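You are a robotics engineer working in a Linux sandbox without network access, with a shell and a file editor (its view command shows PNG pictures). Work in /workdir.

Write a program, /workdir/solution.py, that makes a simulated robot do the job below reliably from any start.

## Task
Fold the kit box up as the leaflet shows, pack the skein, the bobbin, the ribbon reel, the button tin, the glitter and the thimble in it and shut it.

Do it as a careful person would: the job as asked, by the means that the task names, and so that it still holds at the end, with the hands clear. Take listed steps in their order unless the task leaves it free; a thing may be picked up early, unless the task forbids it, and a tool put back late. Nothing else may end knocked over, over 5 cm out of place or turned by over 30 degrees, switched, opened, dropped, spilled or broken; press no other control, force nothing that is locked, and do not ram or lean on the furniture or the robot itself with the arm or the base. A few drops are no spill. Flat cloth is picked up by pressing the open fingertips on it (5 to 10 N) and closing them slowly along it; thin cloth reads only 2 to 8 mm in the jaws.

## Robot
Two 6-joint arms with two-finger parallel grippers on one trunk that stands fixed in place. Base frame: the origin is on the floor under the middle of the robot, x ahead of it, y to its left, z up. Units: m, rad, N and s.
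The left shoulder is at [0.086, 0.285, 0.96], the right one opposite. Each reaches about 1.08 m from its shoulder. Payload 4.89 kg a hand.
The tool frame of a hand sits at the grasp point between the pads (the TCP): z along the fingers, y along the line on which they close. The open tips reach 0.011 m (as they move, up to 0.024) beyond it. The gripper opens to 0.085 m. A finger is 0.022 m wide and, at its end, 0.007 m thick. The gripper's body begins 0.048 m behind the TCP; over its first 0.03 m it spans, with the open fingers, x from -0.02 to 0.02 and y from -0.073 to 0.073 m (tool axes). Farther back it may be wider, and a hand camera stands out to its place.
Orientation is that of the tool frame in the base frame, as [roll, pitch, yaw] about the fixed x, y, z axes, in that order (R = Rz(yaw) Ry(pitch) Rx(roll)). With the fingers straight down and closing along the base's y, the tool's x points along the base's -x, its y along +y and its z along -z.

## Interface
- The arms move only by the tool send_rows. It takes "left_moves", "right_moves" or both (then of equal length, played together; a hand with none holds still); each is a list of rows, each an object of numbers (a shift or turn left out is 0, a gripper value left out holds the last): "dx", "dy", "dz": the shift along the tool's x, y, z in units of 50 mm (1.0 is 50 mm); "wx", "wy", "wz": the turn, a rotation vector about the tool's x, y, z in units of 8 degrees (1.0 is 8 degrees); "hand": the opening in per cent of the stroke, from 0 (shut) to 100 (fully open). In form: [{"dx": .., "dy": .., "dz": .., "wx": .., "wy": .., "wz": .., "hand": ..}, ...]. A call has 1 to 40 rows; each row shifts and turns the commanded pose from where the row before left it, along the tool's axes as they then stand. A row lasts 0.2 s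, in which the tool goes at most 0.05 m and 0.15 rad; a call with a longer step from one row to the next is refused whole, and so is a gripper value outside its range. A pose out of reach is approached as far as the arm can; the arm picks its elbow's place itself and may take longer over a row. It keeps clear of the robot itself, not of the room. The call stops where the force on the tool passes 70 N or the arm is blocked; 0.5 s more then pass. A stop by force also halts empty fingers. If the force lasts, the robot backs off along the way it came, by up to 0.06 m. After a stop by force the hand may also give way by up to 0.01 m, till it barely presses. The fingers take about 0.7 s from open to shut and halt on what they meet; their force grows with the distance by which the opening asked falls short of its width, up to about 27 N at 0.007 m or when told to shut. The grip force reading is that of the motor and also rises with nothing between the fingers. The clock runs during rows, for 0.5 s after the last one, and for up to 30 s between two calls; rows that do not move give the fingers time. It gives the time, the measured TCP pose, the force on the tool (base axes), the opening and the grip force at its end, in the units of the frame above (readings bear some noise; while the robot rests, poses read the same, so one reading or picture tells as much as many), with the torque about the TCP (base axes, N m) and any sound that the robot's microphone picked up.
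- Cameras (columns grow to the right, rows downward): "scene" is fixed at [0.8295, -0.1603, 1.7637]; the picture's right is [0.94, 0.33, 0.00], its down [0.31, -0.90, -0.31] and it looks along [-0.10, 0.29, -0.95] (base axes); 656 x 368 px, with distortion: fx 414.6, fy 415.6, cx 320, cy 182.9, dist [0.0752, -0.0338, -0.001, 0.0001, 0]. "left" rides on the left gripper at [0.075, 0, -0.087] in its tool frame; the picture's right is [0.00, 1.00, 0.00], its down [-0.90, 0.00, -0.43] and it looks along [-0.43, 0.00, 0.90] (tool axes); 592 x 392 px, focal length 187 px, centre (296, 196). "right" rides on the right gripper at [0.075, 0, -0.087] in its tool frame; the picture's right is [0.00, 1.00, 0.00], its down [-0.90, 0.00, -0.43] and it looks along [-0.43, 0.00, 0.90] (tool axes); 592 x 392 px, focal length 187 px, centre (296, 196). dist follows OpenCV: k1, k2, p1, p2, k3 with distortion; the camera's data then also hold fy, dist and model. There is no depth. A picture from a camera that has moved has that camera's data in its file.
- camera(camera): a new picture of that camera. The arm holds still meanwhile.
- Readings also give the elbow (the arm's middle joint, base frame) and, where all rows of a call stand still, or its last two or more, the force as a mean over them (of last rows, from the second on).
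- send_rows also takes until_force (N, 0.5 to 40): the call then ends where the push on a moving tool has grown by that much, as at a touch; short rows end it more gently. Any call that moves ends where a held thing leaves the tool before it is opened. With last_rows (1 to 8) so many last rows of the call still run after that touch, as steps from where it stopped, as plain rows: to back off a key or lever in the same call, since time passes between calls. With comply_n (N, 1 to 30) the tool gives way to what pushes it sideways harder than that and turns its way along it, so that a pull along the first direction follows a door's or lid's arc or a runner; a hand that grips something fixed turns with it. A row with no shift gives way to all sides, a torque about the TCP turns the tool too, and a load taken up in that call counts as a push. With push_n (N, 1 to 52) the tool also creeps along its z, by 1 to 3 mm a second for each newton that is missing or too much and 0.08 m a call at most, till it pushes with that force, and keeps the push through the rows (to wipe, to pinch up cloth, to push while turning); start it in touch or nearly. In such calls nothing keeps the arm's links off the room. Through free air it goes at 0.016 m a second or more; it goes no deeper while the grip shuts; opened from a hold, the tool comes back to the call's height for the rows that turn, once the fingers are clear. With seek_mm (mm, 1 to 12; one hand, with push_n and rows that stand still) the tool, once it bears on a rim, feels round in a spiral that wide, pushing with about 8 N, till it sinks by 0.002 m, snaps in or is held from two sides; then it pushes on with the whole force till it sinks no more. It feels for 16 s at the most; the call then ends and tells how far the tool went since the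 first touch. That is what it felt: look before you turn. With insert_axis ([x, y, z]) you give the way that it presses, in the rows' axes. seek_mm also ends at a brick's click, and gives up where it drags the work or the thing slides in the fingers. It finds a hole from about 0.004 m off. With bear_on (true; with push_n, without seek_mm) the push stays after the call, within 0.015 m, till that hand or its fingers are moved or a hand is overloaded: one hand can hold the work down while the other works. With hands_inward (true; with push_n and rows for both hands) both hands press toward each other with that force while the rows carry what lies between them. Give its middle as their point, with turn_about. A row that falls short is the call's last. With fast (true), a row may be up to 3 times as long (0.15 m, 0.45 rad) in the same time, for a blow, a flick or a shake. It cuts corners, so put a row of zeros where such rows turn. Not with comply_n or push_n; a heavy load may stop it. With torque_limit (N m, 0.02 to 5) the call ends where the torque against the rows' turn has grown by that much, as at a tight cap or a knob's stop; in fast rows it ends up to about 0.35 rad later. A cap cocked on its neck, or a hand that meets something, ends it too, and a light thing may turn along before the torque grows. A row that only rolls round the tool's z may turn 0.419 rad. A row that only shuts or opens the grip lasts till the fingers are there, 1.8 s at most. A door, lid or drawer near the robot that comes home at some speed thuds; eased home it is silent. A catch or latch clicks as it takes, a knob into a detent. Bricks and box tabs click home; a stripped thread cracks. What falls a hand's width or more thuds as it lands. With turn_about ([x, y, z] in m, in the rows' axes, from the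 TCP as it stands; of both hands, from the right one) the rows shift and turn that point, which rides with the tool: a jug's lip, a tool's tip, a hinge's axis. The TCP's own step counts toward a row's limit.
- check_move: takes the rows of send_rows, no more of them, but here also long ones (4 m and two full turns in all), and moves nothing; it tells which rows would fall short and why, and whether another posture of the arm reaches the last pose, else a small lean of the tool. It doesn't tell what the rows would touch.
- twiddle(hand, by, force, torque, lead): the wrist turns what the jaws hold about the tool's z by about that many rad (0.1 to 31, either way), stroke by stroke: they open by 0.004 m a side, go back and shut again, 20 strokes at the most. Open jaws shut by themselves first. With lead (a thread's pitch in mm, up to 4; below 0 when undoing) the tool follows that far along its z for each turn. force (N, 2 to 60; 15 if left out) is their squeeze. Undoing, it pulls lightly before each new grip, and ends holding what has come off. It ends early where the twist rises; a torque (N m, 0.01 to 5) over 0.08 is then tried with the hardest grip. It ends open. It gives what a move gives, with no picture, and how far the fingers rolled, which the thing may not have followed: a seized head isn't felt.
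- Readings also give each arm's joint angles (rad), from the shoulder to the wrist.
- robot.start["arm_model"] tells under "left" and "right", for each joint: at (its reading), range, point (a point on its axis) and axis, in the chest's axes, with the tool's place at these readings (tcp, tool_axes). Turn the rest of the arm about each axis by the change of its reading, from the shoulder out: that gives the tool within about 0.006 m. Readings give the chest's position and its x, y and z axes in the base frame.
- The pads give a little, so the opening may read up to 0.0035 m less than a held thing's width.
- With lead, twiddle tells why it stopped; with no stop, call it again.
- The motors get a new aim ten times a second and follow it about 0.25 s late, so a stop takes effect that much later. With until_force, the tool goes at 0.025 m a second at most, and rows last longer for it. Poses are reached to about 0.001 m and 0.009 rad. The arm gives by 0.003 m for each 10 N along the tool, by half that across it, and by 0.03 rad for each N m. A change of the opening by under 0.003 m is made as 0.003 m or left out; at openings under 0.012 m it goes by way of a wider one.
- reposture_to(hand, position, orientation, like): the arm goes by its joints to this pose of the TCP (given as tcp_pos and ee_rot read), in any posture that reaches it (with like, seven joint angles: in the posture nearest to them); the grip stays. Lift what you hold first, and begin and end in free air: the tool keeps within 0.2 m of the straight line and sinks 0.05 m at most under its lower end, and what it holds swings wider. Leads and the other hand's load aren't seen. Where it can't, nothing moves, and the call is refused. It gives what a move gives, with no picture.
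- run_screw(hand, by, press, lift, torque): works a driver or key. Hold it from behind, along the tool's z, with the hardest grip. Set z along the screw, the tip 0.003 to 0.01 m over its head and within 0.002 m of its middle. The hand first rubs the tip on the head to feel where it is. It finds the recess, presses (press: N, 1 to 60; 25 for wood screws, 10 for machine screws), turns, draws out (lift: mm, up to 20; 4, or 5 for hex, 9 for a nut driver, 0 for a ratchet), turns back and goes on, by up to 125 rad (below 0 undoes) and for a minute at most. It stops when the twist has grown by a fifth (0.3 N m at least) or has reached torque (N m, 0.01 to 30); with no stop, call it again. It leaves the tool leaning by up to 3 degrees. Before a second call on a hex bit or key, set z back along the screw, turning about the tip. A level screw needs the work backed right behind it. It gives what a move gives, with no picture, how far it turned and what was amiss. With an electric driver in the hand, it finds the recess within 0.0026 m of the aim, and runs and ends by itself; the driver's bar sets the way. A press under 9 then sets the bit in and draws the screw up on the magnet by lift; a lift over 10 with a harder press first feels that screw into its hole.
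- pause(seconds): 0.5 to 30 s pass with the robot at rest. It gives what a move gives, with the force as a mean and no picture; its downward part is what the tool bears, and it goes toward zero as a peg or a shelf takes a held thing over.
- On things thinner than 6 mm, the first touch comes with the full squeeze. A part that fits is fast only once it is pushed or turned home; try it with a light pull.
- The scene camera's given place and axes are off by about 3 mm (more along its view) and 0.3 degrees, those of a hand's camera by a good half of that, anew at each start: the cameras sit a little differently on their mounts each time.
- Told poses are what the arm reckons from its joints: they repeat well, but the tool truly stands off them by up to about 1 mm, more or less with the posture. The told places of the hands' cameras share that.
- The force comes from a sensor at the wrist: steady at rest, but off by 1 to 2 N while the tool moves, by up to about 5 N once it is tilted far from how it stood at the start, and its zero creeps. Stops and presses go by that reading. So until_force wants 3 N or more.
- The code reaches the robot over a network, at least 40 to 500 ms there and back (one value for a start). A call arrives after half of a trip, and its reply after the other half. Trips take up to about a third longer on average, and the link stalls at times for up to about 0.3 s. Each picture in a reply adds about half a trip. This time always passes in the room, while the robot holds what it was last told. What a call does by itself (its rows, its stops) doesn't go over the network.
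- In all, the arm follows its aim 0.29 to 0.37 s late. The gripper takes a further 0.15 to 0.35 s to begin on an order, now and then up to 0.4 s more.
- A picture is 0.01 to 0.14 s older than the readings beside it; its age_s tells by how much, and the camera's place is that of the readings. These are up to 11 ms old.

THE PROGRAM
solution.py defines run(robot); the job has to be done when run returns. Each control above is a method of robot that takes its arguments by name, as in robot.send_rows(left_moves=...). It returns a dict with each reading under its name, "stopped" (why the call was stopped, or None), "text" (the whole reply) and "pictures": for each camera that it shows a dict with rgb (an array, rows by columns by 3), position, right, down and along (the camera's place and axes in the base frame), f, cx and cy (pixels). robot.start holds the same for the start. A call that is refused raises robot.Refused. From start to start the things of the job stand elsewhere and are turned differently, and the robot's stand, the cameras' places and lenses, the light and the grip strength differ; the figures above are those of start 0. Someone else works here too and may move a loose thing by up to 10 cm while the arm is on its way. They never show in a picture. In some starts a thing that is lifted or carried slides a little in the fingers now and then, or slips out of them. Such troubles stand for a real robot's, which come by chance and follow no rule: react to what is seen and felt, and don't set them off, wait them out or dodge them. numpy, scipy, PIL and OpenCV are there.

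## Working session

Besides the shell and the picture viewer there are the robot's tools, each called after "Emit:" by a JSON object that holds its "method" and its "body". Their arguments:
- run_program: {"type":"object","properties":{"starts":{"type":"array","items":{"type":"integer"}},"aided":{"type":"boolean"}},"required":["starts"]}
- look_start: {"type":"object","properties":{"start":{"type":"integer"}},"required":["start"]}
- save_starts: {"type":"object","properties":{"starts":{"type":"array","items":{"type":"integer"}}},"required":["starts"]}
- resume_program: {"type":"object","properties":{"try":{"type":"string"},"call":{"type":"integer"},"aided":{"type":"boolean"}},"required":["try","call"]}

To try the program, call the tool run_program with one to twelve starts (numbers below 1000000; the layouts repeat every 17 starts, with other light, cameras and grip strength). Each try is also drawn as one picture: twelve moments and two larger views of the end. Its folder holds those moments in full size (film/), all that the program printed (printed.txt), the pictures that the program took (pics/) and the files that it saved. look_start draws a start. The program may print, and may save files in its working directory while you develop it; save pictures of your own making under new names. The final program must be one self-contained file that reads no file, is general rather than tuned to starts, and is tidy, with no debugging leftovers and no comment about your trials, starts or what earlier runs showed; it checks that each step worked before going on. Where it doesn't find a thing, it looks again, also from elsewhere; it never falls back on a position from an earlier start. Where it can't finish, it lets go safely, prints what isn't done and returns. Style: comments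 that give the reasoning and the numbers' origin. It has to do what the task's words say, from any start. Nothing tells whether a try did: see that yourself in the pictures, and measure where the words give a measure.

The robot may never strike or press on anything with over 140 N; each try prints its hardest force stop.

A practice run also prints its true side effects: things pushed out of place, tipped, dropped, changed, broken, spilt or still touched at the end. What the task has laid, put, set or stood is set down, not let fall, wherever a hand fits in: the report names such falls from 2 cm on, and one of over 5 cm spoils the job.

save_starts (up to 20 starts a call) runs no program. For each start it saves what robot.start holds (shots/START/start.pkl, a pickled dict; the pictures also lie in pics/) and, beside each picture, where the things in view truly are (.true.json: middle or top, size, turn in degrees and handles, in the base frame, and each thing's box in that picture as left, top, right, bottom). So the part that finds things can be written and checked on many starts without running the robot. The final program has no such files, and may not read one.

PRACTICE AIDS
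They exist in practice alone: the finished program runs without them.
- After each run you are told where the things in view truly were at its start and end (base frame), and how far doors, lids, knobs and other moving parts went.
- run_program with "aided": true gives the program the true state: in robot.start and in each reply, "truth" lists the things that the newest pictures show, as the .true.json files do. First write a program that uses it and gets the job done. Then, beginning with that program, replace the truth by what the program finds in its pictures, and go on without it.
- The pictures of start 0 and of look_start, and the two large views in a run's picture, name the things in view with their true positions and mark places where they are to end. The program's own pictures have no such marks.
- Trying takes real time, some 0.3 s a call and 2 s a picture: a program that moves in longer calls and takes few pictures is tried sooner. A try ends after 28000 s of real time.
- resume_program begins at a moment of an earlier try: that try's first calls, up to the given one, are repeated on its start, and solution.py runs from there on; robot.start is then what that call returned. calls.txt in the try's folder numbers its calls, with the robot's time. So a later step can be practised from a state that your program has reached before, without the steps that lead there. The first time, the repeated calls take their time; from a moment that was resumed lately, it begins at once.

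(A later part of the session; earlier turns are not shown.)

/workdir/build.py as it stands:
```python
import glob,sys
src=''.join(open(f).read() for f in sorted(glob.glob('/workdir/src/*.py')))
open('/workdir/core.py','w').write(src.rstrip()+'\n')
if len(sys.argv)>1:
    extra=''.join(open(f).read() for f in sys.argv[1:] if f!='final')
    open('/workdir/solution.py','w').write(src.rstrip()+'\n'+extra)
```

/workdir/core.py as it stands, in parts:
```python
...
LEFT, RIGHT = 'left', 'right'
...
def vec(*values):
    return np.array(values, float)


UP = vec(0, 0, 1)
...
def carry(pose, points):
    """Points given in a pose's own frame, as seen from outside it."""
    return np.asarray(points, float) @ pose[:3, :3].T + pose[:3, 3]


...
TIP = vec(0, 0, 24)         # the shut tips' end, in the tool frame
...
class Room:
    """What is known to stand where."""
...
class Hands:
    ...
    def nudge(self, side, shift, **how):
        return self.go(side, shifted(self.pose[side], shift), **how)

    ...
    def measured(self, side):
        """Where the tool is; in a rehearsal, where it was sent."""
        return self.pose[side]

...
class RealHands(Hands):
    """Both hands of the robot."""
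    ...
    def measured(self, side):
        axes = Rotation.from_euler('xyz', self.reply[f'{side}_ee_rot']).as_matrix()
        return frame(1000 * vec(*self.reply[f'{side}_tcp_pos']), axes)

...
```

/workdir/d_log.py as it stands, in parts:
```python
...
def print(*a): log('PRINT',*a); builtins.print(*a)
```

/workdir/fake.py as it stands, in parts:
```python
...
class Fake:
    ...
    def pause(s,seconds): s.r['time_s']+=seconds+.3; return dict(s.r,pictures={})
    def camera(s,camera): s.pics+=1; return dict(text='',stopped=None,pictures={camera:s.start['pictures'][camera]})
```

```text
truly, at the end (base frame, m): kit box inside top [0.494, 0.301, 0.743], turned 131.0 degrees; kit box wall top middle [0.559, 0.357, 0.792], turned to 91.7 degrees (shut 90.0, open 0.0); kit box lid middle [0.49, 0.298, 0.792], turned to 92.5 degrees (shut 90.0, open 0.0); kit box inner wall middle [0.556, 0.355, 0.767], turned to 87.5 degrees (shut 90.0, open 0.0); kit box front wall middle [0.561, 0.359, 0.767], turned to 89.4 degrees (shut 90.0, open 0.0); kit box right lid wing middle [0.436, 0.365, 0.772], turned to 92.5 degrees (shut 90.0, open 0.0); kit box right side middle [0.435, 0.371, 0.767], turned to 89.4 degrees (shut 90.0, open 0.0); kit box left lid wing middle [0.55, 0.234, 0.772], turned to 90.3 degrees (shut 90.0, open 0.0); kit box left side middle [0.556, 0.233, 0.767], turned to 89.9 degrees (shut 90.0, open 0.0); kit box back wall middle [0.43, 0.244, 0.767], turned to 87.7 degrees (shut 90.0, open 0.0); leaflet middle [0.616, 0.684, 0.873], turned 0.0 degrees
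truly, parts that move: kit box right lid wing turns from 90 (shut) to 0 (open) degrees: 0 at the start, 0 to 158.7 on the way, 92.5 at the end; kit box right back ear turns from 90 (shut) to 0 (open) degrees: 0 at the start, -75.9 to 160 on the way, 90.8 at the end; kit box lid turns from 90 (shut) to 0 (open) degrees: 0 at the start, -0.6 to 92.5 on the way, 92.5 at the end; kit box back wall turns from 90 (shut) to 0 (open) degrees: -0 at the start, -0.2 to 90.5 on the way, 87.7 at the end; kit box left back ear turns from 90 (shut) to 0 (open) degrees: 0 at the start, -73.4 to 159.4 on the way, 90.9 at the end; kit box lid flap turns from 90 (shut) to 0 (open) degrees: 0 at the start, 0 to 121.3 on the way, 87.2 at the end; kit box left side turns from 90 (shut) to 0 (open) degrees: 0 at the start, 0 to 159.4 on the way, 89.9 at the end; kit box left lid wing turns from 90 (shut) to 0 (open) degrees: 0 at the start, -1.1 to 156 on the way, 90.3 at the end
The box is folded, packed and shut.

start 122: the program ran to its end; ended at 939 s after 409 calls; force stops 0; side effects: none; picture: runs/100_start122/film.png
truly, at the start (base frame, m): kit box middle [0.58, 0.221, 0.741], turned 103.0 degrees; skein middle [0.855, 0.314, 0.756], turned 132.0 degrees; kit box inside top [0.578, 0.221, 0.743], turned 103.0 degrees; bobbin middle [1.046, 0.244, 0.753], turned 83.0 degrees; ribbon reel middle [0.992, 0.099, 0.749], turned -137.0 degrees; button tin middle [0.914, 0.121, 0.75], turned 79.0 degrees; glitter middle [0.992, 0.306, 0.752], turned 99.0 degrees; thimble middle [0.935, 0.322, 0.751], turned -94.0 degrees; leaflet middle [0.575, 0.493, 0.873], turned 1.0 degrees; kit box right side middle [0.554, 0.335, 0.741], turned to 0.0 degrees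 (shut 90.0, open 0.0); kit box right back ear middle [0.445, 0.311, 0.741], turned to 0.0 degrees (shut 90.0, open 0.0); kit box right front ear middle [0.664, 0.36, 0.741], turned to -0.0 degrees (shut 90.0, open 0.0); kit box left back ear middle [0.497, 0.082, 0.741], turned to 0.0 degrees (shut 90.0, open 0.0); kit box back wall middle [0.471, 0.196, 0.741], turned to -0.0 degrees (shut 90.0, open 0.0); kit box right lid wing middle [0.339, 0.276, 0.741], turned to 0.0 degrees (shut 90.0, open 0.0); kit box left side middle [0.606, 0.107, 0.741], turned to 0.0 degrees (shut 90.0, open 0.0)
truly, at the end (base frame, m): kit box inside top [0.63, 0.102, 0.743], turned 87.0 degrees; kit box wall top middle [0.715, 0.098, 0.792], turned to 92.4 degrees (shut 90.0, open 0.0); kit box lid middle [0.625, 0.102, 0.791], turned to 93.2 degrees (shut 90.0, open 0.0); kit box inner wall middle [0.712, 0.098, 0.767], turned to 86.8 degrees (shut 90.0, open 0.0); kit box front wall middle [0.719, 0.098, 0.767], turned to 89.5 degrees (shut 90.0, open 0.0); kit box right lid wing middle [0.632, 0.188, 0.771], turned to 93.8 degrees (shut 90.0, open 0.0); kit box right side middle [0.636, 0.193, 0.767], turned to 90.3 degrees (shut 90.0, open 0.0); kit box left lid wing middle [0.624, 0.015, 0.771], turned to 90.0 degrees (shut 90.0, open 0.0); kit box left side middle [0.628, 0.01, 0.767], turned to 89.9 degrees (shut 90.0, open 0.0); kit box back wall middle [0.545, 0.106, 0.767], turned to 87.9 degrees (shut 90.0, open 0.0); leaflet middle [0.575, 0.493, 0.873], turned 1.0 degrees
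truly, parts that move: kit box right side turns from 90 (shut) to 0 (open) degrees: 0 at the start, 0 to 159.9 on the way, 90.3 at the end; kit box right back ear turns from 90 (shut) to 0 (open) degrees: 0 at the start, -75.1 to 161 on the way, 92.4 at the end; kit box right front ear turns from 90 (shut) to 0 (open) degrees: -0 at the start, -75.1 to 161.2 on the way, 89.6 at the end; kit box left back ear turns from 90 (shut) to 0 (open) degrees: 0 at the start, -73.9 to 162.9 on the way, 92 at the end; kit box back wall turns from 90 (shut) to 0 (open) degrees: -0 at the start, -0.1 to 90.5 on the way, 87.9 at the end; kit box right lid wing turns from 90 (shut) to 0 (open) degrees: 0 at the start, 0 to 160.5 on the way, 93.8 at the end; kit box left side turns from 90 (shut) to 0 (open) degrees: 0 at the start, 0 to 159.5 on the way, 89.9 at the end; kit box left lid wing turns from 90 (shut) to 0 (open) degrees: 0 at the start, 0 to 155.8 on the way, 90 at the end
The box is folded, packed and shut.

start 123: the program ran to its end; ended at 799 s after 432 calls; force stops 0; side effects: none; picture: runs/100_start123/film.png
truly, at the start (base frame, m): kit box middle [0.645, 0.358, 0.741], turned 86.0 degrees; skein middle [1.033, 0.342, 0.756], turned 78.0 degrees; kit box inside top [0.644, 0.358, 0.743], turned 86.0 degrees; bobbin middle [1.056, 0.167, 0.753], turned 118.0 degrees; ribbon reel middle [1.073, 0.248, 0.749], turned 145.0 degrees; button tin middle [0.944, 0.434, 0.75], turned -89.0 degrees; glitter middle [0.924, 0.313, 0.752], turned 124.0 degrees; thimble middle [0.986, 0.2, 0.751], turned -18.0 degrees; kit box back wall middle [0.534, 0.366, 0.741], turned to -0.0 degrees (shut 90.0, open 0.0); kit box right back ear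 middle [0.543, 0.483, 0.741], turned to 0.0 degrees (shut 90.0, open 0.0); kit box lid middle [0.427, 0.374, 0.741], turned to 0.0 degrees (shut 90.0, open 0.0); kit box right lid wing middle [0.432, 0.481, 0.741], turned to 0.0 degrees (shut 90.0, open 0.0); kit box left back ear middle [0.525, 0.249, 0.741], turned to 0.0 degrees (shut 90.0, open 0.0); kit box right side middle [0.654, 0.475, 0.741], turned to 0.0 degrees (shut 90.0, open 0.0); kit box left lid wing middle [0.416, 0.268, 0.741], turned to 0.0 degrees (shut 90.0, open 0.0); kit box left side middle [0.637, 0.241, 0.741], turned to 0.0 degrees (shut 90.0, open 0.0)
truly, at the end (base frame, m): kit box inside top [0.493, 0.301, 0.743], turned 132.0 degrees; kit box wall top middle [0.557, 0.357, 0.792], turned to 92.4 degrees (shut 90.0, open 0.0); kit box lid middle [0.49, 0.298, 0.792], turned to 92.6 degrees (shut 90.0, open 0.0); kit box inner wall middle [0.554, 0.355, 0.767], turned to 86.8 degrees (shut 90.0, open 0.0); kit box front wall middle [0.56, 0.36, 0.767], turned to 89.5 degrees (shut 90.0, open 0.0); kit box right lid wing middle [0.435, 0.364, 0.772], turned to 91.9 degrees (shut 90.0, open 0.0); kit box right side middle [0.434, 0.371, 0.767], turned to 89.7 degrees (shut 90.0, open 0.0); kit box left lid wing middle [0.55, 0.234, 0.772], turned to 89.5 degrees (shut 90.0, open 0.0); kit box left side middle [0.555, 0.234, 0.767], turned to 89.9 degrees (shut 90.0, open 0.0); kit box back wall middle [0.429, 0.244, 0.767], turned to 87.8 degrees (shut 90.0, open 0.0); leaflet middle [0.783, 0.642, 0.873], turned 4.0 degrees
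truly, parts that move: kit box back wall turns from 90 (shut) to 0 (open) degrees: -0 at the start, -0.2 to 90.5 on the way, 87.8 at the end; kit box right back ear turns from 90 (shut) to 0 (open) degrees: 0 at the start, -74.9 to 161.3 on the way, 91.8 at the end; kit box lid turns from 90 (shut) to 0 (open) degrees: 0 at the start, -0.5 to 92.6 on the way, 92.6 at the end; kit box right lid wing turns from 90 (shut) to 0 (open) degrees: 0 at the start, 0 to 158.5 on the way, 91.9 at the end; kit box left back ear turns from 90 (shut) to 0 (open) degrees: 0 at the start, -71.2 to 163.1 on the way, 91.8 at the end; kit box right side turns from 90 (shut) to 0 (open) degrees: 0 at the start, 0 to 159.9 on the way, 89.7 at the end; kit box left lid wing turns from 90 (shut) to 0 (open) degrees: 0 at the start, -1.7 to 157.3 on the way, 89.5 at the end; kit box left side turns from 90 (shut) to 0 (open) degrees: 0 at the start, 0 to 158.7 on the way, 89.9 at the end
The box is folded, packed and shut.

start 124: the program ran to its end; ended at 769 s after 415 calls; force stops 0; side effects: none; picture: runs/100_start124/film.png
truly, at the start (base frame, m): kit box middle [0.651, -0.152, 0.741], turned 53.0 degrees; skein middle [0.952, -0.276, 0.756], turned -167.0 degrees; kit box inside top [0.649, -0.151, 0.743], turned 53.0 degrees; bobbin middle [0.868, -0.49, 0.753], turned 145.0 degrees; ribbon reel middle [0.824, -0.382, 0.749], turned -2.0 degrees; button tin middle [0.912, -0.537, 0.75], turned -153.0 degrees; glitter middle [0.934, -0.405, 0.752], turned -156.0 degrees; thimble middle [0.804, -0.539, 0.751], turned 51.0 degrees; kit box right back ear middle [0.632, 0.009, 0.741], turned to 0.0 degrees (shut 90.0, open 0.0); kit box back wall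 middle [0.561, -0.085, 0.741], turned to -0.0 degrees (shut 90.0, open 0.0); kit box right lid wing middle [0.537, 0.067, 0.741], turned to 0.0 degrees (shut 90.0, open 0.0); kit box lid middle [0.476, -0.02, 0.741], turned to 0.0 degrees (shut 90.0, open 0.0); kit box right side middle [0.721, -0.058, 0.741], turned to 0.0 degrees (shut 90.0, open 0.0); kit box lid flap middle [0.394, 0.042, 0.741], turned to 0.0 degrees (shut 90.0, open 0.0); kit box left lid wing middle [0.409, -0.103, 0.741], turned to 0.0 degrees (shut 90.0, open 0.0); kit box left back ear middle [0.491, -0.178, 0.741], turned to 0.0 degrees (shut 90.0, open 0.0)
truly, at the end (base frame, m): kit box middle [0.595, -0.103, 0.741], turned 70.0 degrees; kit box inside top [0.593, -0.103, 0.743], turned 70.0 degrees; kit box wall top middle [0.673, -0.132, 0.792], turned to 92.6 degrees (shut 90.0, open 0.0); kit box lid middle [0.588, -0.101, 0.792], turned to 92.6 degrees (shut 90.0, open 0.0); kit box inner wall middle [0.669, -0.131, 0.767], turned to 86.6 degrees (shut 90.0, open 0.0); kit box front wall middle [0.676, -0.133, 0.767], turned to 89.5 degrees (shut 90.0, open 0.0); kit box right lid wing middle [0.621, -0.021, 0.772], turned to 91.5 degrees (shut 90.0, open 0.0); kit box right side middle [0.626, -0.017, 0.767], turned to 90.0 degrees (shut 90.0, open 0.0); kit box left lid wing middle [0.561, -0.184, 0.772], turned to 90.0 degrees (shut 90.0, open 0.0); kit box left side middle [0.563, -0.189, 0.767], turned to 90.0 degrees (shut 90.0, open 0.0); kit box back wall middle [0.512, -0.073, 0.767], turned to 87.6 degrees (shut 90.0, open 0.0); leaflet middle [0.895, 0.031, 0.873], turned -51.0 degrees
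truly, parts that move: kit box right back ear turns from 90 (shut) to 0 (open) degrees: 0 at the start, -73.5 to 160.9 on the way, 90.7 at the end; kit box back wall turns from 90 (shut) to 0 (open) degrees: -0 at the start, -0.1 to 90.5 on the way, 87.6 at the end; kit box right lid wing turns from 90 (shut) to 0 (open) degrees: 0 at the start, 0 to 157.9 on the way, 91.5 at the end; kit box lid turns from 90 (shut) to 0 (open) degrees: 0 at the start, -1.8 to 92.6 on the way, 92.6 at the end; kit box right side turns from 90 (shut) to 0 (open) degrees: 0 at the start, 0 to 159.4 on the way, 90 at the end; kit box lid flap turns from 90 (shut) to 0 (open) degrees: 0 at the start, 0 to 124.1 on the way, 87.1 at the end; kit box left lid wing turns from 90 (shut) to 0 (open) degrees: 0 at the start, -0.2 to 160.7 on the way, 90 at the end; kit box left back ear turns from 90 (shut) to 0 (open) degrees: 0 at the start, -74.8 to 160.7 on the way, 90.6 at the end
The glitter gave trouble: stopped in row 22 (right hand): the held thing left the tool
The box is folded, packed and shut.

start 125: the program ran to its end; ended at 793 s after 403 calls; force stops 0; side effects: none; picture: runs/100_start125/film.png
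truly, at the start (base frame, m): kit box middle [0.659, 0.279, 0.741], turned 79.0 degrees; skein middle [0.941, 0.251, 0.756], turned 96.0 degrees; kit box inside top [0.657, 0.28, 0.743], turned 79.0 degrees; bobbin middle [1.038, 0.133, 0.753], turned -95.0 degrees; ribbon reel middle [0.964, 0.362, 0.749], turned -119.0 degrees; button tin middle [0.842, 0.073, 0.75], turned 8.0 degrees; glitter middle [0.968, 0.151, 0.752], turned -113.0 degrees; thimble middle [0.864, 0.171, 0.751], turned 88.0 degrees; kit box right back ear middle [0.572, 0.416, 0.741], turned to 0.0 degrees (shut 90.0, open 0.0); kit box right lid wing middle [0.461, 0.427, 0.741], turned to 0.0 degrees (shut 90.0, open 0.0); leaflet middle [0.718, 0.532, 0.873], turned -4.0 degrees; kit box back wall middle [0.549, 0.301, 0.741], turned to -0.0 degrees (shut 90.0, open 0.0); kit box lid middle [0.444, 0.321, 0.741], turned to 0.0 degrees (shut 90.0, open 0.0); kit box right side middle [0.681, 0.394, 0.741], turned to 0.0 degrees (shut 90.0, open 0.0); kit box lid flap middle [0.343, 0.341, 0.741], turned to 0.0 degrees (shut 90.0, open 0.0); kit box left lid wing middle [0.42, 0.217, 0.741], turned to 0.0 degrees (shut 90.0, open 0.0)
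truly, at the end (base frame, m): kit box inside top [0.622, 0.152, 0.743], turned 88.0 degrees; kit box wall top middle [0.707, 0.149, 0.792], turned to 92.3 degrees (shut 90.0, open 0.0); kit box lid middle [0.617, 0.152, 0.792], turned to 92.6 degrees (shut 90.0, open 0.0); kit box inner wall middle [0.704, 0.149, 0.767], turned to 86.9 degrees (shut 90.0, open 0.0); kit box front wall middle [0.711, 0.149, 0.767], turned to 89.5 degrees (shut 90.0, open 0.0); kit box right lid wing middle [0.624, 0.238, 0.772], turned to 91.9 degrees (shut 90.0, open 0.0); kit box right side middle [0.628, 0.243, 0.767], turned to 89.9 degrees (shut 90.0, open 0.0); kit box left lid wing middle [0.617, 0.065, 0.772], turned to 89.8 degrees (shut 90.0, open 0.0); kit box left side middle [0.62, 0.061, 0.767], turned to 89.9 degrees (shut 90.0, open 0.0); kit box back wall middle [0.537, 0.156, 0.767], turned to 87.8 degrees (shut 90.0, open 0.0); leaflet middle [0.718, 0.532, 0.873], turned -4.0 degrees
truly, parts that move: kit box right back ear turns from 90 (shut) to 0 (open) degrees: 0 at the start, -74.2 to 161.8 on the way, 92.3 at the end; kit box right lid wing turns from 90 (shut) to 0 (open) degrees: 0 at the start, 0 to 158.3 on the way, 91.9 at the end; kit box back wall turns from 90 (shut) to 0 (open) degrees: -0 at the start, -0.2 to 90.6 on the way, 87.8 at the end; kit box lid turns from 90 (shut) to 0 (open) degrees: 0 at the start, -0.4 to 92.6 on the way, 92.6 at the end; kit box right side turns from 90 (shut) to 0 (open) degrees: 0 at the start, 0 to 159.6 on the way, 89.9 at the end; kit box lid flap turns from 90 (shut) to 0 (open) degrees: 0 at the start, 0 to 123.6 on the way, 87.2 at the end; kit box left lid wing turns from 90 (shut) to 0 (open) degrees: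 0 at the start, 0 to 157.8 on the way, 89.8 at the end; kit box front wall turns from 90 (shut) to 0 (open) degrees: -0 at the start, -0.1 to 90.6 on the way, 89.5 at the end
The box is folded, packed and shut.

start 126: the program ran to its end; ended at 782 s after 400 calls; force stops 0; side effects: none; picture: runs/100_start126/film.png
truly, at the start (base frame, m): kit box middle [0.685, -0.116, 0.741], turned 59.0 degrees; skein middle [0.975, -0.299, 0.756], turned -117.0 degrees; kit box inside top [0.683, -0.116, 0.743], turned 59.0 degrees; bobbin middle [0.86, -0.394, 0.753], turned 58.0 degrees; ribbon reel middle [0.866, -0.483, 0.749], turned -41.0 degrees; button tin middle [0.908, -0.24, 0.75], turned 10.0 degrees; glitter middle [0.737, -0.417, 0.752], turned -128.0 degrees; thimble middle [0.852, -0.547, 0.751], turned 102.0 degrees; kit box right back ear middle [0.648, 0.041, 0.741], turned to 0.0 degrees (shut 90.0, open 0.0); kit box right lid wing middle [0.547, 0.089, 0.741], turned to 0.0 degrees (shut 90.0, open 0.0); kit box back wall middle [0.588, -0.059, 0.741], turned to -0.0 degrees (shut 90.0, open 0.0); kit box right side middle [0.744, -0.015, 0.741], turned to 0.0 degrees (shut 90.0, open 0.0); kit box lid middle [0.496, -0.005, 0.741], turned to 0.0 degrees (shut 90.0, open 0.0); leaflet middle [0.92, 0.066, 0.873], turned -43.0 degrees; kit box lid flap middle [0.408, 0.047, 0.741], turned to 0.0 degrees (shut 90.0, open 0.0); kit box left back ear middle [0.529, -0.16, 0.741], turned to 0.0 degrees (shut 90.0, open 0.0)
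truly, at the end (base frame, m): kit box inside top [0.624, -0.077, 0.743], turned 79.0 degrees; kit box wall top middle [0.707, -0.094, 0.792], turned to 92.4 degrees (shut 90.0, open 0.0); kit box lid middle [0.619, -0.076, 0.791], turned to 93.0 degrees (shut 90.0, open 0.0); kit box inner wall middle [0.704, -0.093, 0.767], turned to 86.8 degrees (shut 90.0, open 0.0); kit box front wall middle [0.711, -0.094, 0.767], turned to 89.5 degrees (shut 90.0, open 0.0); kit box right lid wing middle [0.638, 0.009, 0.772], turned to 89.6 degrees (shut 90.0, open 0.0); kit box right side middle [0.643, 0.012, 0.767], turned to 89.9 degrees (shut 90.0, open 0.0); kit box left lid wing middle [0.605, -0.161, 0.772], turned to 93.2 degrees (shut 90.0, open 0.0); kit box left side middle [0.608, -0.168, 0.767], turned to 89.9 degrees (shut 90.0, open 0.0); kit box back wall middle [0.539, -0.061, 0.767], turned to 87.7 degrees (shut 90.0, open 0.0); leaflet middle [0.92, 0.066, 0.873], turned -43.0 degrees
truly, parts that move: kit box right back ear turns from 90 (shut) to 0 (open) degrees: 0 at the start, -75.2 to 162 on the way, 91 at the end; kit box right lid wing turns from 90 (shut) to 0 (open) degrees: 0 at the start, 0 to 157.8 on the way, 89.6 at the end; kit box back wall turns from 90 (shut) to 0 (open) degrees: -0 at the start, -0.1 to 90.5 on the way, 87.7 at the end; kit box right side turns from 90 (shut) to 0 (open) degrees: 0 at the start, 0 to 160 on the way, 89.9 at the end; kit box lid turns from 90 (shut) to 0 (open) degrees: 0 at the start, -0.6 to 93 on the way, 93 at the end; kit box lid flap turns from 90 (shut) to 0 (open) degrees: 0 at the start, 0 to 120 on the way, 86.8 at the end; kit box left back ear turns from 90 (shut) to 0 (open) degrees: 0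 at the start, -74.5 to 159.8 on the way, 91.2 at the end; kit box front wall turns from 90 (shut) to 0 (open) degrees: -0 at the start, -0 to 90.6 on the way, 89.5 at the end
The box is folded, packed and shut.

start 127: the program ran to its end; ended at 884 s after 477 calls; force stops 2, the hardest at 70 N; side effects: none; picture: runs/100_start127/film.png
truly, at the start (base frame, m): kit box middle [0.616, 0.268, 0.741], turned 91.0 degrees; skein middle [1.084, 0.242, 0.756], turned 80.0 degrees; kit box inside top [0.614, 0.268, 0.743], turned 91.0 degrees; bobbin middle [0.939, 0.374, 0.753], turned 124.0 degrees; ribbon reel middle [0.933, 0.205, 0.749], turned -120.0 degrees; button tin middle [1.009, 0.428, 0.75], turned -68.0 degrees; glitter middle [0.91, 0.278, 0.752], turned -23.0 degrees; thimble middle [0.889, 0.368, 0.751], turned 43.0 degrees; leaflet middle [0.755, 0.626, 0.873], turned 9.0 degrees; kit box right side middle [0.613, 0.385, 0.741], turned to 0.0 degrees (shut 90.0, open 0.0); kit box right back ear middle [0.502, 0.382, 0.741], turned to 0.0 degrees (shut 90.0, open 0.0); kit box right front ear middle [0.726, 0.387, 0.741], turned to -0.0 degrees (shut 90.0, open 0.0); kit box left side middle [0.618, 0.151, 0.741], turned to 0.0 degrees (shut 90.0, open 0.0); kit box left front ear middle [0.731, 0.153, 0.741], turned to -0.0 degrees (shut 90.0, open 0.0); kit box left back ear middle [0.507, 0.149, 0.741], turned to 0.0 degrees (shut 90.0, open 0.0); kit box right lid wing middle [0.391, 0.37, 0.741], turned to 0.0 degrees (shut 90.0, open 0.0)
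truly, at the end (base frame, m): kit box inside top [0.522, 0.253, 0.743], turned 141.0 degrees; kit box wall top middle [0.575, 0.32, 0.792], turned to 91.7 degrees (shut 90.0, open 0.0); kit box lid middle [0.519, 0.249, 0.792], turned to 92.5 degrees (shut 90.0, open 0.0); kit box inner wall middle [0.573, 0.317, 0.767], turned to 87.5 degrees (shut 90.0, open 0.0); kit box front wall middle [0.577, 0.322, 0.767], turned to 89.4 degrees (shut 90.0, open 0.0); kit box right lid wing middle [0.453, 0.306, 0.772], turned to 90.1 degrees (shut 90.0, open 0.0); kit box right side middle [0.452, 0.312, 0.767], turned to 89.7 degrees (shut 90.0, open 0.0); kit box left lid wing middle [0.589, 0.197, 0.772], turned to 89.2 degrees (shut 90.0, open 0.0); kit box left side middle [0.595, 0.197, 0.767], turned to 89.9 degrees (shut 90.0, open 0.0); kit box back wall middle [0.469, 0.186, 0.767], turned to 87.8 degrees (shut 90.0, open 0.0); leaflet middle [0.755, 0.626, 0.873], turned 9.0 degrees
truly, parts that move: kit box right side turns from 90 (shut) to 0 (open) degrees: 0 at the start, 0 to 159.9 on the way, 89.7 at the end; kit box right back ear turns from 90 (shut) to 0 (open) degrees: 0 at the start, -75.1 to 162 on the way, 91.9 at the end; kit box right front ear turns from 90 (shut) to 0 (open) degrees: -0 at the start, -75.1 to 161.1 on the way, 89.6 at the end; kit box left side turns from 90 (shut) to 0 (open) degrees: 0 at the start, 0 to 159.3 on the way, 89.9 at the end; kit box left front ear turns from 90 (shut) to 0 (open) degrees: -0 at the start, -73.1 to 161.6 on the way, 89.6 at the end; kit box left back ear turns from 90 (shut) to 0 (open) degrees: 0 at the start, -73.1 to 162.7 on the way, 92 at the end; kit box right lid wing turns from 90 (shut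) to 0 (open) degrees: 0 at the start, 0 to 158.2 on the way, 90.1 at the end; kit box back wall turns from 90 (shut) to 0 (open) degrees: -0 at the start, -0.2 to 90.5 on the way, 87.8 at the end
The flap gave trouble: stopped in row 7 (left hand): the force on the tool passed its limit at 70 N (the readings are from after the stop)
Could not lift the right hand: stopped in row 1 (left hand): the force on the tool passed its limit at 70 N (the readings are from after the stop)
The flap is 51 degrees short
The box is folded, packed and shut.

start 128: the program ran to its end; ended at 811 s after 418 calls; force stops 0; side effects: none; picture: runs/100_start128/film.png
truly, at the start (base frame, m): kit box middle [0.608, 0.242, 0.741], turned 91.0 degrees; skein middle [0.902, 0.384, 0.756], turned -80.0 degrees; kit box inside top [0.606, 0.242, 0.743], turned 91.0 degrees; bobbin middle [0.948, 0.273, 0.753], turned -152.0 degrees; ribbon reel middle [0.874, 0.151, 0.749], turned 65.0 degrees; button tin middle [0.948, 0.181, 0.75], turned 18.0 degrees; glitter middle [1.005, 0.353, 0.752], turned 11.0 degrees; thimble middle [1.046, 0.108, 0.751], turned -93.0 degrees; leaflet middle [0.737, 0.572, 0.873], turned 8.0 degrees; kit box right side middle [0.606, 0.36, 0.741], turned to 0.0 degrees (shut 90.0, open 0.0); kit box right front ear middle [0.719, 0.361, 0.741], turned to -0.0 degrees (shut 90.0, open 0.0); kit box right back ear middle [0.495, 0.358, 0.741], turned to 0.0 degrees (shut 90.0, open 0.0); kit box front wall middle [0.72, 0.244, 0.741], turned to -0.0 degrees (shut 90.0, open 0.0); kit box wall top middle [0.749, 0.244, 0.741], turned to -0.0 degrees (shut 90.0, open 0.0); kit box left side middle [0.609, 0.125, 0.741], turned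 to 0.0 degrees (shut 90.0, open 0.0); kit box inner wall middle [0.777, 0.244, 0.741], turned to -0.0 degrees (shut 90.0, open 0.0)
truly, at the end (base frame, m): kit box inside top [0.553, 0.201, 0.743], turned 130.0 degrees; kit box wall top middle [0.618, 0.256, 0.792], turned to 92.0 degrees (shut 90.0, open 0.0); kit box lid middle [0.549, 0.198, 0.792], turned to 92.9 degrees (shut 90.0, open 0.0); kit box inner wall middle [0.615, 0.254, 0.767], turned to 87.2 degrees (shut 90.0, open 0.0); kit box front wall middle [0.621, 0.258, 0.767], turned to 89.4 degrees (shut 90.0, open 0.0); kit box right lid wing middle [0.496, 0.266, 0.772], turned to 91.3 degrees (shut 90.0, open 0.0); kit box right side middle [0.495, 0.272, 0.767], turned to 89.4 degrees (shut 90.0, open 0.0); kit box left lid wing middle [0.608, 0.133, 0.772], turned to 90.1 degrees (shut 90.0, open 0.0); kit box left side middle [0.614, 0.133, 0.767], turned to 90.2 degrees (shut 90.0, open 0.0); kit box back wall middle [0.488, 0.145, 0.767], turned to 87.7 degrees (shut 90.0, open 0.0); leaflet middle [0.737, 0.572, 0.873], turned 8.0 degrees
truly, parts that move: kit box right side turns from 90 (shut) to 0 (open) degrees: 0 at the start, 0 to 159.6 on the way, 89.4 at the end; kit box right front ear turns from 90 (shut) to 0 (open) degrees: -0 at the start, -74 to 161.9 on the way, 89.6 at the end; kit box right back ear turns from 90 (shut) to 0 (open) degrees: 0 at the start, -73.9 to 160.6 on the way, 90.7 at the end; kit box front wall turns from 90 (shut) to 0 (open) degrees: -0 at the start, -0.1 to 90.6 on the way, 89.4 at the end; kit box wall top turns from 90 (shut) to 0 (open) degrees: -0 at the start, -0 to 97.2 on the way, 92 at the end; kit box left side turns from 90 (shut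) to 0 (open) degrees: 0 at the start, 0 to 159.7 on the way, 90.2 at the end; kit box inner wall turns from 90 (shut) to 0 (open) degrees: -0 at the start, -0 to 109.5 on the way, 87.2 at the end; kit box back wall turns from 90 (shut) to 0 (open) degrees: -0 at the start, -0.1 to 90.5 on the way, 87.7 at the end
The box is folded, packed and shut.

start 129: the program ran to its end; ended at 745 s after 400 calls; force stops 0; side effects: none; picture: runs/100_start129/film.png
truly, at the start (base frame, m): kit box middle [0.677, -0.132, 0.741], turned 79.0 degrees; skein middle [0.633, -0.366, 0.756], turned -123.0 degrees; kit box inside top [0.676, -0.132, 0.743], turned 79.0 degrees; bobbin middle [0.836, -0.344, 0.753], turned 66.0 degrees; ribbon reel middle [0.896, -0.304, 0.749], turned -27.0 degrees; button tin middle [0.89, -0.545, 0.75], turned -62.0 degrees; glitter middle [0.951, -0.265, 0.752], turned 12.0 degrees; thimble middle [1.037, -0.368, 0.751], turned 68.0 degrees; kit box right back ear middle [0.591, 0.005, 0.741], turned to 0.0 degrees (shut 90.0, open 0.0); kit box right side middle [0.7, -0.017, 0.741], turned to 0.0 degrees (shut 90.0, open 0.0); kit box right lid wing middle [0.48, 0.016, 0.741], turned to 0.0 degrees (shut 90.0, open 0.0); kit box back wall middle [0.567, -0.11, 0.741], turned to -0.0 degrees (shut 90.0, open 0.0); kit box right front ear middle [0.811, -0.039, 0.741], turned to -0.0 degrees (shut 90.0, open 0.0); kit box left back ear middle [0.545, -0.225, 0.741], turned to 0.0 degrees (shut 90.0, open 0.0); kit box left lid wing middle [0.438, -0.193, 0.741], turned to 0.0 degrees (shut 90.0, open 0.0); kit box lid middle [0.462, -0.089, 0.741], turned to 0.0 degrees (shut 90.0, open 0.0)
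truly, at the end (base frame, m): kit box inside top [0.647, -0.001, 0.743], turned 59.0 degrees; kit box wall top middle [0.72, -0.045, 0.792], turned to 91.9 degrees (shut 90.0, open 0.0); kit box lid middle [0.642, 0.001, 0.791], turned to 93.1 degrees (shut 90.0, open 0.0); kit box inner wall middle [0.717, -0.043, 0.767], turned to 87.3 degrees (shut 90.0, open 0.0); kit box front wall middle [0.723, -0.046, 0.767], turned to 89.4 degrees (shut 90.0, open 0.0); kit box right lid wing middle [0.689, 0.074, 0.772], turned to 91.1 degrees (shut 90.0, open 0.0); kit box right side middle [0.695, 0.077, 0.767], turned to 89.5 degrees (shut 90.0, open 0.0); kit box left lid wing middle [0.6, -0.075, 0.772], turned to 89.7 degrees (shut 90.0, open 0.0); kit box left side middle [0.602, -0.081, 0.767], turned to 90.0 degrees (shut 90.0, open 0.0); kit box back wall middle [0.573, 0.042, 0.767], turned to 87.6 degrees (shut 90.0, open 0.0); leaflet middle [1.032, -0.046, 0.873], turned -39.0 degrees
truly, parts that move: kit box right back ear turns from 90 (shut) to 0 (open) degrees: 0 at the start, -73.3 to 159.9 on the way, 89.8 at the end; kit box right side turns from 90 (shut) to 0 (open) degrees: 0 at the start, 0 to 159.3 on the way, 89.5 at the end; kit box right lid wing turns from 90 (shut) to 0 (open) degrees: 0 at the start, 0 to 157.4 on the way, 91.1 at the end; kit box back wall turns from 90 (shut) to 0 (open) degrees: -0 at the start, -0.1 to 90.5 on the way, 87.6 at the end; kit box right front ear turns from 90 (shut) to 0 (open) degrees: -0 at the start, -73.3 to 160.5 on the way, 89.6 at the end; kit box left back ear turns from 90 (shut) to 0 (open) degrees: 0 at the start, -74.5 to 161 on the way, 90 at the end; kit box left lid wing turns from 90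 (shut) to 0 (open) degrees: 0 at the start, 0 to 155.9 on the way, 89.7 at the end; kit box lid turns from 90 (shut) to 0 (open) degrees: 0 at the start, -0.5 to 93.1 on the way, 93.1 at the end
The box is folded, packed and shut.
```

```bash
cd /workdir && export OMP_NUM_THREADS=1 OPENBLAS_NUM_THREADS=1 && cat > t_contents.py <<'E'
import cv2,os,sys,json,numpy as np
ims=[]
for run in sys.argv[1:]:
    names=sorted(n[:-4] for n in os.listdir(f'{run}/pics') if n.endswith('png'))
    i=max(k for k,n in enumerate(names) if 'scene' in n)
    # before the lid: glance (2), prepare (2), then the two views of count_contents
    im=cv2.imread(f'{run}/pics/{names[i-7]}.png')[20:320,120:470].copy()
    cv2.putText(im,run[-3:]+' '+names[i-7],(4,16),0,0.55,(255,0,0),2); ims.append(im)
while len(ims)%4: ims.append(ims[0]*0)
cv2.imwrite('tmp/a.png',np.vstack([np.hstack(ims[k:k+4]) for k in range(0,len(ims),4)]))
E
python t_contents.py runs/100_start1*; cat runs/100_start127/calls.txt | sed -n 205,275p | tr '\n' ';'; ls runs/100_start127/pics | grep png | sed -n 44,70p | tr '\n' ' '
```

```text
205 418.5 s camera;206 418.7 s camera;207 420.3 s send_rows;208 422.5 s send_rows;209 423.8 s send_rows;210 424.7 s send_rows;211 425.9 s send_rows;212 428.0 s send_rows;213 430.2 s send_rows;214 432.5 s send_rows;215 434.1 s send_rows;216 436.8 s send_rows;217 438.1 s send_rows;218 443.3 s send_rows;219 447.9 s pause;220 450.6 s send_rows;221 452.3 s send_rows;222 452.5 s camera;223 452.7 s camera;224 458.4 s send_rows;225 460.4 s send_rows;226 460.5 s camera;227 460.7 s camera;228 462.1 s send_rows;229 463.4 s send_rows;230 464.7 s send_rows;231 465.6 s send_rows;232 466.8 s send_rows;233 468.1 s send_rows;234 470.4 s send_rows;235 471.2 s send_rows;236 473.8 s send_rows;237 473.9 s camera;238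 474.1 s camera;239 477.3 s send_rows;240 478.6 s send_rows;241 478.7 s camera;242 478.9 s camera;243 480.3 s send_rows;244 481.6 s send_rows;245 482.9 s send_rows;246 483.9 s send_rows;247 485.2 s send_rows;248 487.3 s send_rows;249 488.6 s send_rows;250 490.2 s send_rows;251 491.1 s send_rows;252 492.0 s send_rows;253 494.8 s send_rows;254 496.1 s send_rows;255 500.4 s send_rows;256 505.0 s pause;257 507.4 s send_rows;258 509.1 s send_rows;259 509.2 s camera;260 509.4 s camera;261 512.1 s send_rows;262 514.1 s send_rows;263 514.2 s camera;264 514.5 s camera;265 515.9 s send_rows;266 517.2 s send_rows;267 518.6 s send_rows;268 519.5 s send_rows;269 520.6 s send_rows;270 522.1 s send_rows;271 523.6 s send_rows;272 527.5 s send_rows;273 531.1 s pause;274 533.3 s send_rows;275 535.2 s send_rows;204_right.png 211_left.png 212_right.png 216_left.png 217_right.png 234_left.png 235_right.png 239_left.png 240_right.png 257_left.png 258_right.png 261_left.png 262_right.png 273_left.png 274_right.png 277_left.png 278_right.png 296_left.png 297_right.png 300_left.png 301_right.png 316_left.png 317_right.png 321_left.png 327_left.png 328_right.png 329_left.png 
```

View /workdir/tmp/a.png

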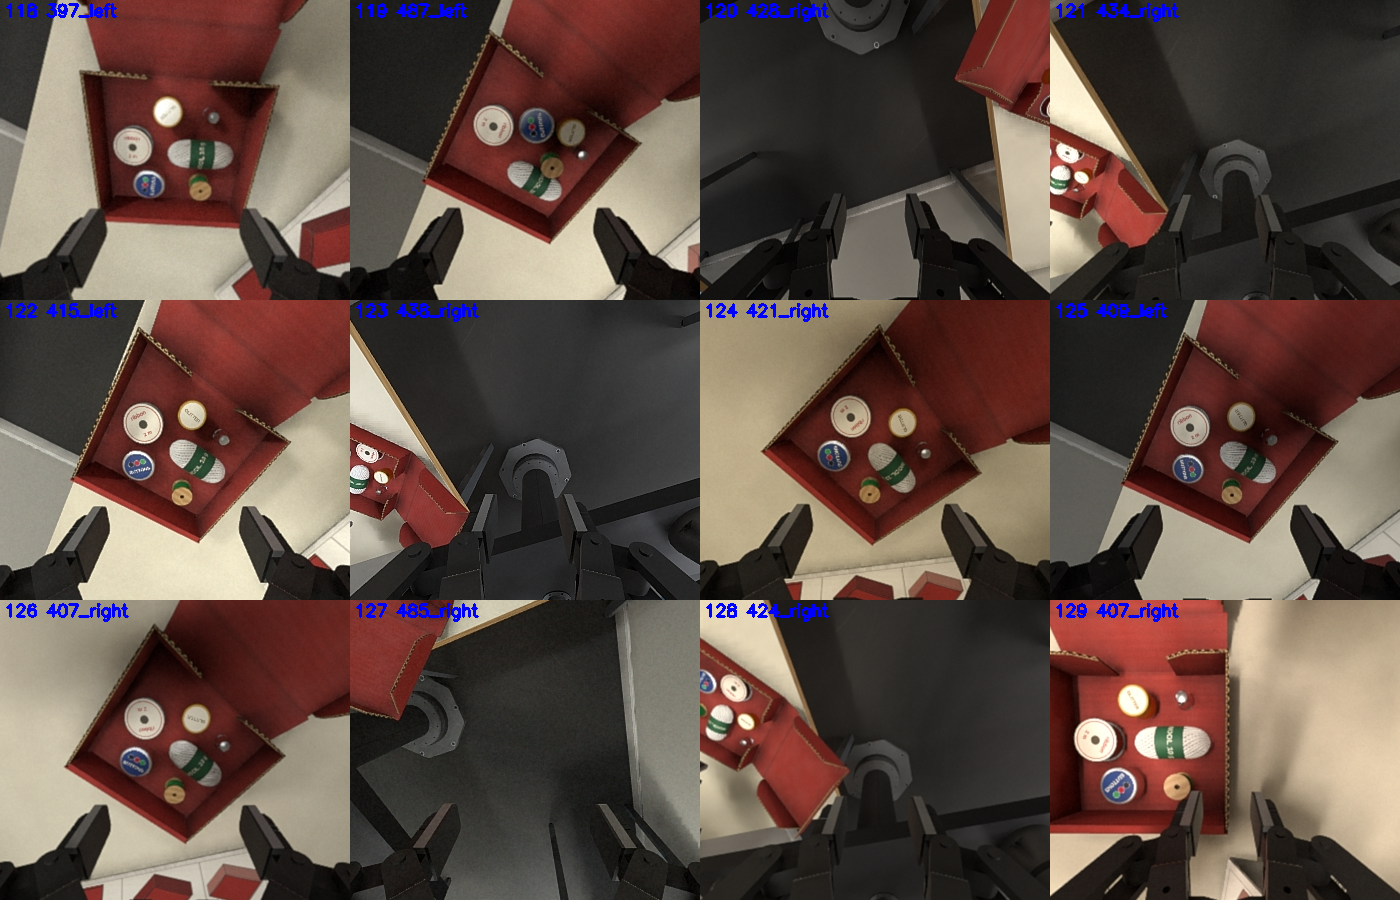

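```bash
cd /workdir && export OMP_NUM_THREADS=1 OPENBLAS_NUM_THREADS=1 && python - <<'E'
import cv2,os,numpy as np
ims=[]
for run in ['runs/100_start%d'%k for k in (120,121,123,127,128)]:
    names=sorted(n[:-4] for n in os.listdir(f'{run}/pics') if n.endswith('png'))
    i=max(k for k,n in enumerate(names) if 'scene' in n)
    im=cv2.imread(f'{run}/pics/{names[i-9]}.png')[20:320,120:470].copy()
    cv2.putText(im,run[-3:]+' '+names[i-9],(4,16),0,0.55,(255,0,0),2); ims.append(im)
for n in ('261_left','273_left','277_left'):
    im=cv2.imread(f'runs/100_start127/pics/{n}.png')[60:360,120:470].copy(); cv2.putText(im,'127 '+n,(4,16),0,0.55,(255,0,0),2); ims.append(im)
cv2.imwrite('tmp/a.png',np.vstack([np.hstack(ims[k:k+4]) for k in range(0,len(ims),4)]))
E
grep -l "limit at 70" runs/0[6-9]*/printed.txt runs/1*/printed.txt | while read f; do echo $f; grep "limit at 70" $f | cut -c1-70; done; sed -n 205,245p runs/098_start117/calls.txt | tr '\n' ';'
cat > d_x.py <<'E'

def run(robot):
    class R:
        Refused=robot.Refused
        start=robot.pause(seconds=0.5) if 'left_tcp_pos' not in robot.start else robot.start
        def __getattr__(s,k): return getattr(robot,k)
    h=RealHands(R(),Room()); np.set_printoptions(suppress=True,precision=2)
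    def show(t): print(t,[(carry(h.measured(s),TIP),h.measured(s)[:3,2],vec(*h.reply[s+'_ft_force']),vec(*h.reply[s+'_ft_torque'])) for s in (LEFT,)],h.reply.get('stopped'))
    show('start'); print(h.reply['left_joint angles'],carry(h.measured(RIGHT),TIP),h.reply['right_ft_force'])
    robot.camera(camera='left'); robot.camera(camera='scene')
    for i in range(7):
        try: h.nudge(LEFT,-7.5/7*UP,step=1.2)
        except Trouble as t: print(t); show(i); break
        show(i)
    robot.camera(camera='left')
E
python build.py d_x.py
```

```text
runs/065_start17/printed.txt
The front wall gave trouble: stopped in row 6 (right hand): the force 
runs/071_start46/printed.txt
The left wing gave trouble: stopped in row 8 (left hand): the force on
runs/074_start51/printed.txt
The front wall gave trouble: stopped in row 8 (right hand): the force 
runs/093_start96/printed.txt
The front wall gave trouble: stopped in row 8 (right hand): the force 
runs/098_start107/printed.txt
The front wall gave trouble: stopped in row 8 (right hand): the force 
runs/098_start117/printed.txt
The left wing gave trouble: stopped in row 7 (left hand): the force on
runs/100_start127/printed.txt
The flap gave trouble: stopped in row 7 (left hand): the force on the 
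Could not lift the right hand: stopped in row 1 (left hand): the force
205 418.4 s send_rows;206 421.2 s send_rows;207 423.8 s send_rows;208 423.9 s camera;209 424.1 s camera;210 427.2 s send_rows;211 428.6 s send_rows;212 428.7 s camera;213 428.9 s camera;214 430.3 s send_rows;215 431.7 s send_rows;216 433.1 s send_rows;217 434.2 s send_rows;218 435.6 s send_rows;219 437.8 s send_rows;220 439.4 s send_rows;221 440.9 s send_rows;222 443.7 s send_rows;223 445.1 s send_rows;224 450.3 s send_rows;225 454.9 s pause;226 457.7 s send_rows;227 459.4 s send_rows;228 459.6 s camera;229 459.8 s camera;230 464.7 s send_rows;231 467.7 s send_rows;232 467.8 s camera;233 468.0 s camera;234 470.2 s send_rows;235 471.6 s send_rows;236 473.0 s send_rows;237 474.2 s send_rows;238 475.4 s send_rows;239 476.7 s send_rows;240 478.9 s send_rows;241 480.3 s send_rows;242 481.9 s send_rows;243 482.9 s send_rows;244 485.6 s send_rows;245 487.0 s send_rows;
```

View /workdir/tmp/a.png

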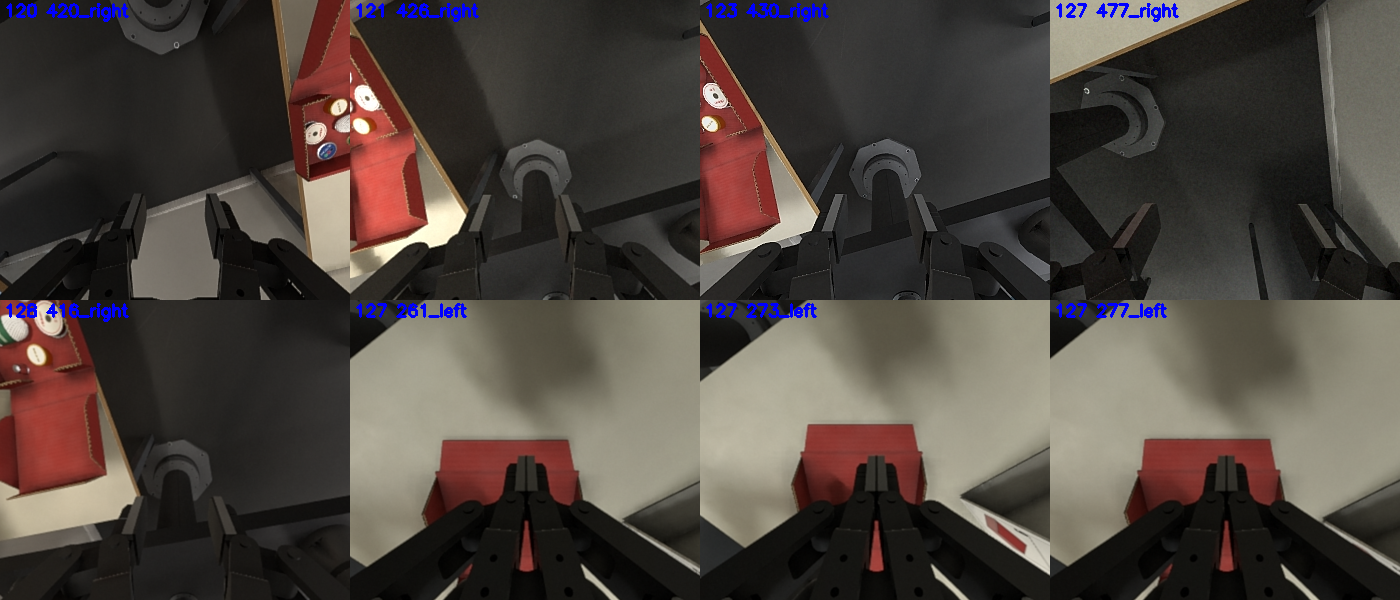

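Emit:
{"method": "resume_program", "body": {"try": "100_start127", "call": 233}}

```text
start 127: the program ran to its end; ended at 475 s after 10 calls; force stops 0; side effects: kit box lid is still touched; picture: runs/101_start127/film.png
truly, at the start (base frame, m): kit box middle [0.616, 0.268, 0.741], turned 91.0 degrees; skein middle [1.084, 0.242, 0.756], turned 80.0 degrees; kit box inside top [0.614, 0.268, 0.743], turned 91.0 degrees; bobbin middle [0.939, 0.374, 0.753], turned 124.0 degrees; ribbon reel middle [0.933, 0.205, 0.749], turned -120.0 degrees; button tin middle [1.009, 0.428, 0.75], turned -68.0 degrees; glitter middle [0.91, 0.278, 0.752], turned -23.0 degrees; thimble middle [0.889, 0.368, 0.751], turned 43.0 degrees; leaflet middle [0.755, 0.626, 0.873], turned 9.0 degrees; kit box right side middle [0.613, 0.385, 0.741], turned to 0.0 degrees (shut 90.0, open 0.0); kit box right back ear middle [0.502, 0.382, 0.741], turned to 0.0 degrees (shut 90.0, open 0.0); kit box right front ear middle [0.726, 0.387, 0.741], turned to -0.0 degrees (shut 90.0, open 0.0); kit box left side middle [0.618, 0.151, 0.741], turned to 0.0 degrees (shut 90.0, open 0.0); kit box left front ear middle [0.731, 0.153, 0.741], turned to -0.0 degrees (shut 90.0, open 0.0); kit box left back ear middle [0.507, 0.149, 0.741], turned to 0.0 degrees (shut 90.0, open 0.0); kit box right lid wing middle [0.391, 0.37, 0.741], turned to 0.0 degrees (shut 90.0, open 0.0)
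truly, at the end (base frame, m): kit box middle [0.672, 0.254, 0.742], turned 60.0 degrees; skein middle [1.084, 0.242, 0.756], turned 80.0 degrees; bobbin middle [0.939, 0.374, 0.753], turned 124.0 degrees; ribbon reel middle [0.933, 0.205, 0.749], turned -120.0 degrees; button tin middle [1.009, 0.428, 0.75], turned -68.0 degrees; glitter middle [0.91, 0.278, 0.752], turned -23.0 degrees; thimble middle [0.889, 0.368, 0.751], turned 43.0 degrees; kit box lid middle [0.482, 0.363, 0.741], turned to 0.1 degrees (shut 90.0, open 0.0); kit box lid flap middle [0.393, 0.414, 0.742], turned to 0.2 degrees (shut 90.0, open 0.0); kit box left lid wing middle [0.436, 0.289, 0.761], turned to 89.3 degrees (shut 90.0, open 0.0); kit box back wall middle [0.575, 0.31, 0.741], turned to -0.1 degrees (shut 90.0, open 0.0); kit box right lid wing middle [0.522, 0.44, 0.761], turned to 91.8 degrees (shut 90.0, open 0.0); kit box left back ear middle [0.57, 0.24, 0.767], turned to 92.8 degrees (shut 90.0, open 0.0); kit box right back ear middle [0.632, 0.35, 0.767], turned to 92.4 degrees (shut 90.0, open 0.0); kit box left side middle [0.627, 0.175, 0.767], turned to 89.9 degrees (shut 90.0, open 0.0); kit box right side middle [0.718, 0.334, 0.767], turned to 89.9 degrees (shut 90.0, open 0.0)
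truly, parts that move: kit box right side turns from 90 (shut) to 0 (open) degrees: 0 at the start, 0 to 159.9 on the way, 89.9 at the end; kit box right back ear turns from 90 (shut) to 0 (open) degrees: 0 at the start, -75.1 to 162 on the way, 92.4 at the end; kit box right front ear turns from 90 (shut) to 0 (open) degrees: -0 at the start, -75.1 to 161.1 on the way, 89.6 at the end; kit box left side turns from 90 (shut) to 0 (open) degrees: 0 at the start, 0 to 159.3 on the way, 89.9 at the end; kit box left front ear turns from 90 (shut) to 0 (open) degrees: -0 at the start, -73.1 to 161.6 on the way, 89.6 at the end; kit box left back ear turns from 90 (shut) to 0 (open) degrees: 0 at the start, -73.1 to 162.7 on the way, 92.8 at the end; kit box right lid wing turns from 90 (shut) to 0 (open) degrees: 0 at the start, 0 to 158.2 on the way, 91.8 at the end; kit box back wall turns from 90 (shut) to 0 (open) degrees: -0 at the start, -0.2 to 0.2 on the way, -0.1 at the end
start [(array([368.74, 451.17, 744.8 ]), array([ 0.,  0., -1.]), array([ 1. , -1.1, -0.2]), array([ 0.16,  0.12, -0.02]))] None
[-0.546, 0.129, 0.0, 2.688, 2.819, 1.573, -1.066] [495.07 356.27 746.12] [-4.4, -4.5, 27.2]
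0 [(array([369.08, 451.25, 744.1 ]), array([ 0.,  0., -1.]), array([ 0.9, -0.8,  0.2]), array([0.14, 0.13, 0.01]))] None
1 [(array([368.48, 451.75, 742.8 ]), array([ 0.,  0., -1.]), array([ 1. , -1.1, -0.2]), array([0.16, 0.1 , 0.01]))] None
2 [(array([368.61, 451.79, 741.7 ]), array([ 0.,  0., -1.]), array([ 0.7, -1. ,  0. ]), array([0.16, 0.07, 0.01]))] None
3 [(array([368.31, 451.59, 740.6 ]), array([ 0.,  0., -1.]), array([ 1.7, -0.7, -0.4]), array([0.12, 0.21, 0.01]))] None
4 [(array([368.51, 451.39, 740.1 ]), array([ 0.,  0., -1.]), array([ 1.4, -0.6,  0.6]), array([0.14, 0.13, 0.  ]))] None
5 [(array([368.44, 451.37, 740.1 ]), array([ 0.,  0., -1.]), array([-1.1, -2.1,  5.7]), array([0.17, 0.18, 0.01]))] None
6 [(array([368.44, 451.37, 740.1 ]), array([ 0.,  0., -1.]), array([-1.5, -2.5,  8.4]), array([ 0.16,  0.23, -0.02]))] None
```

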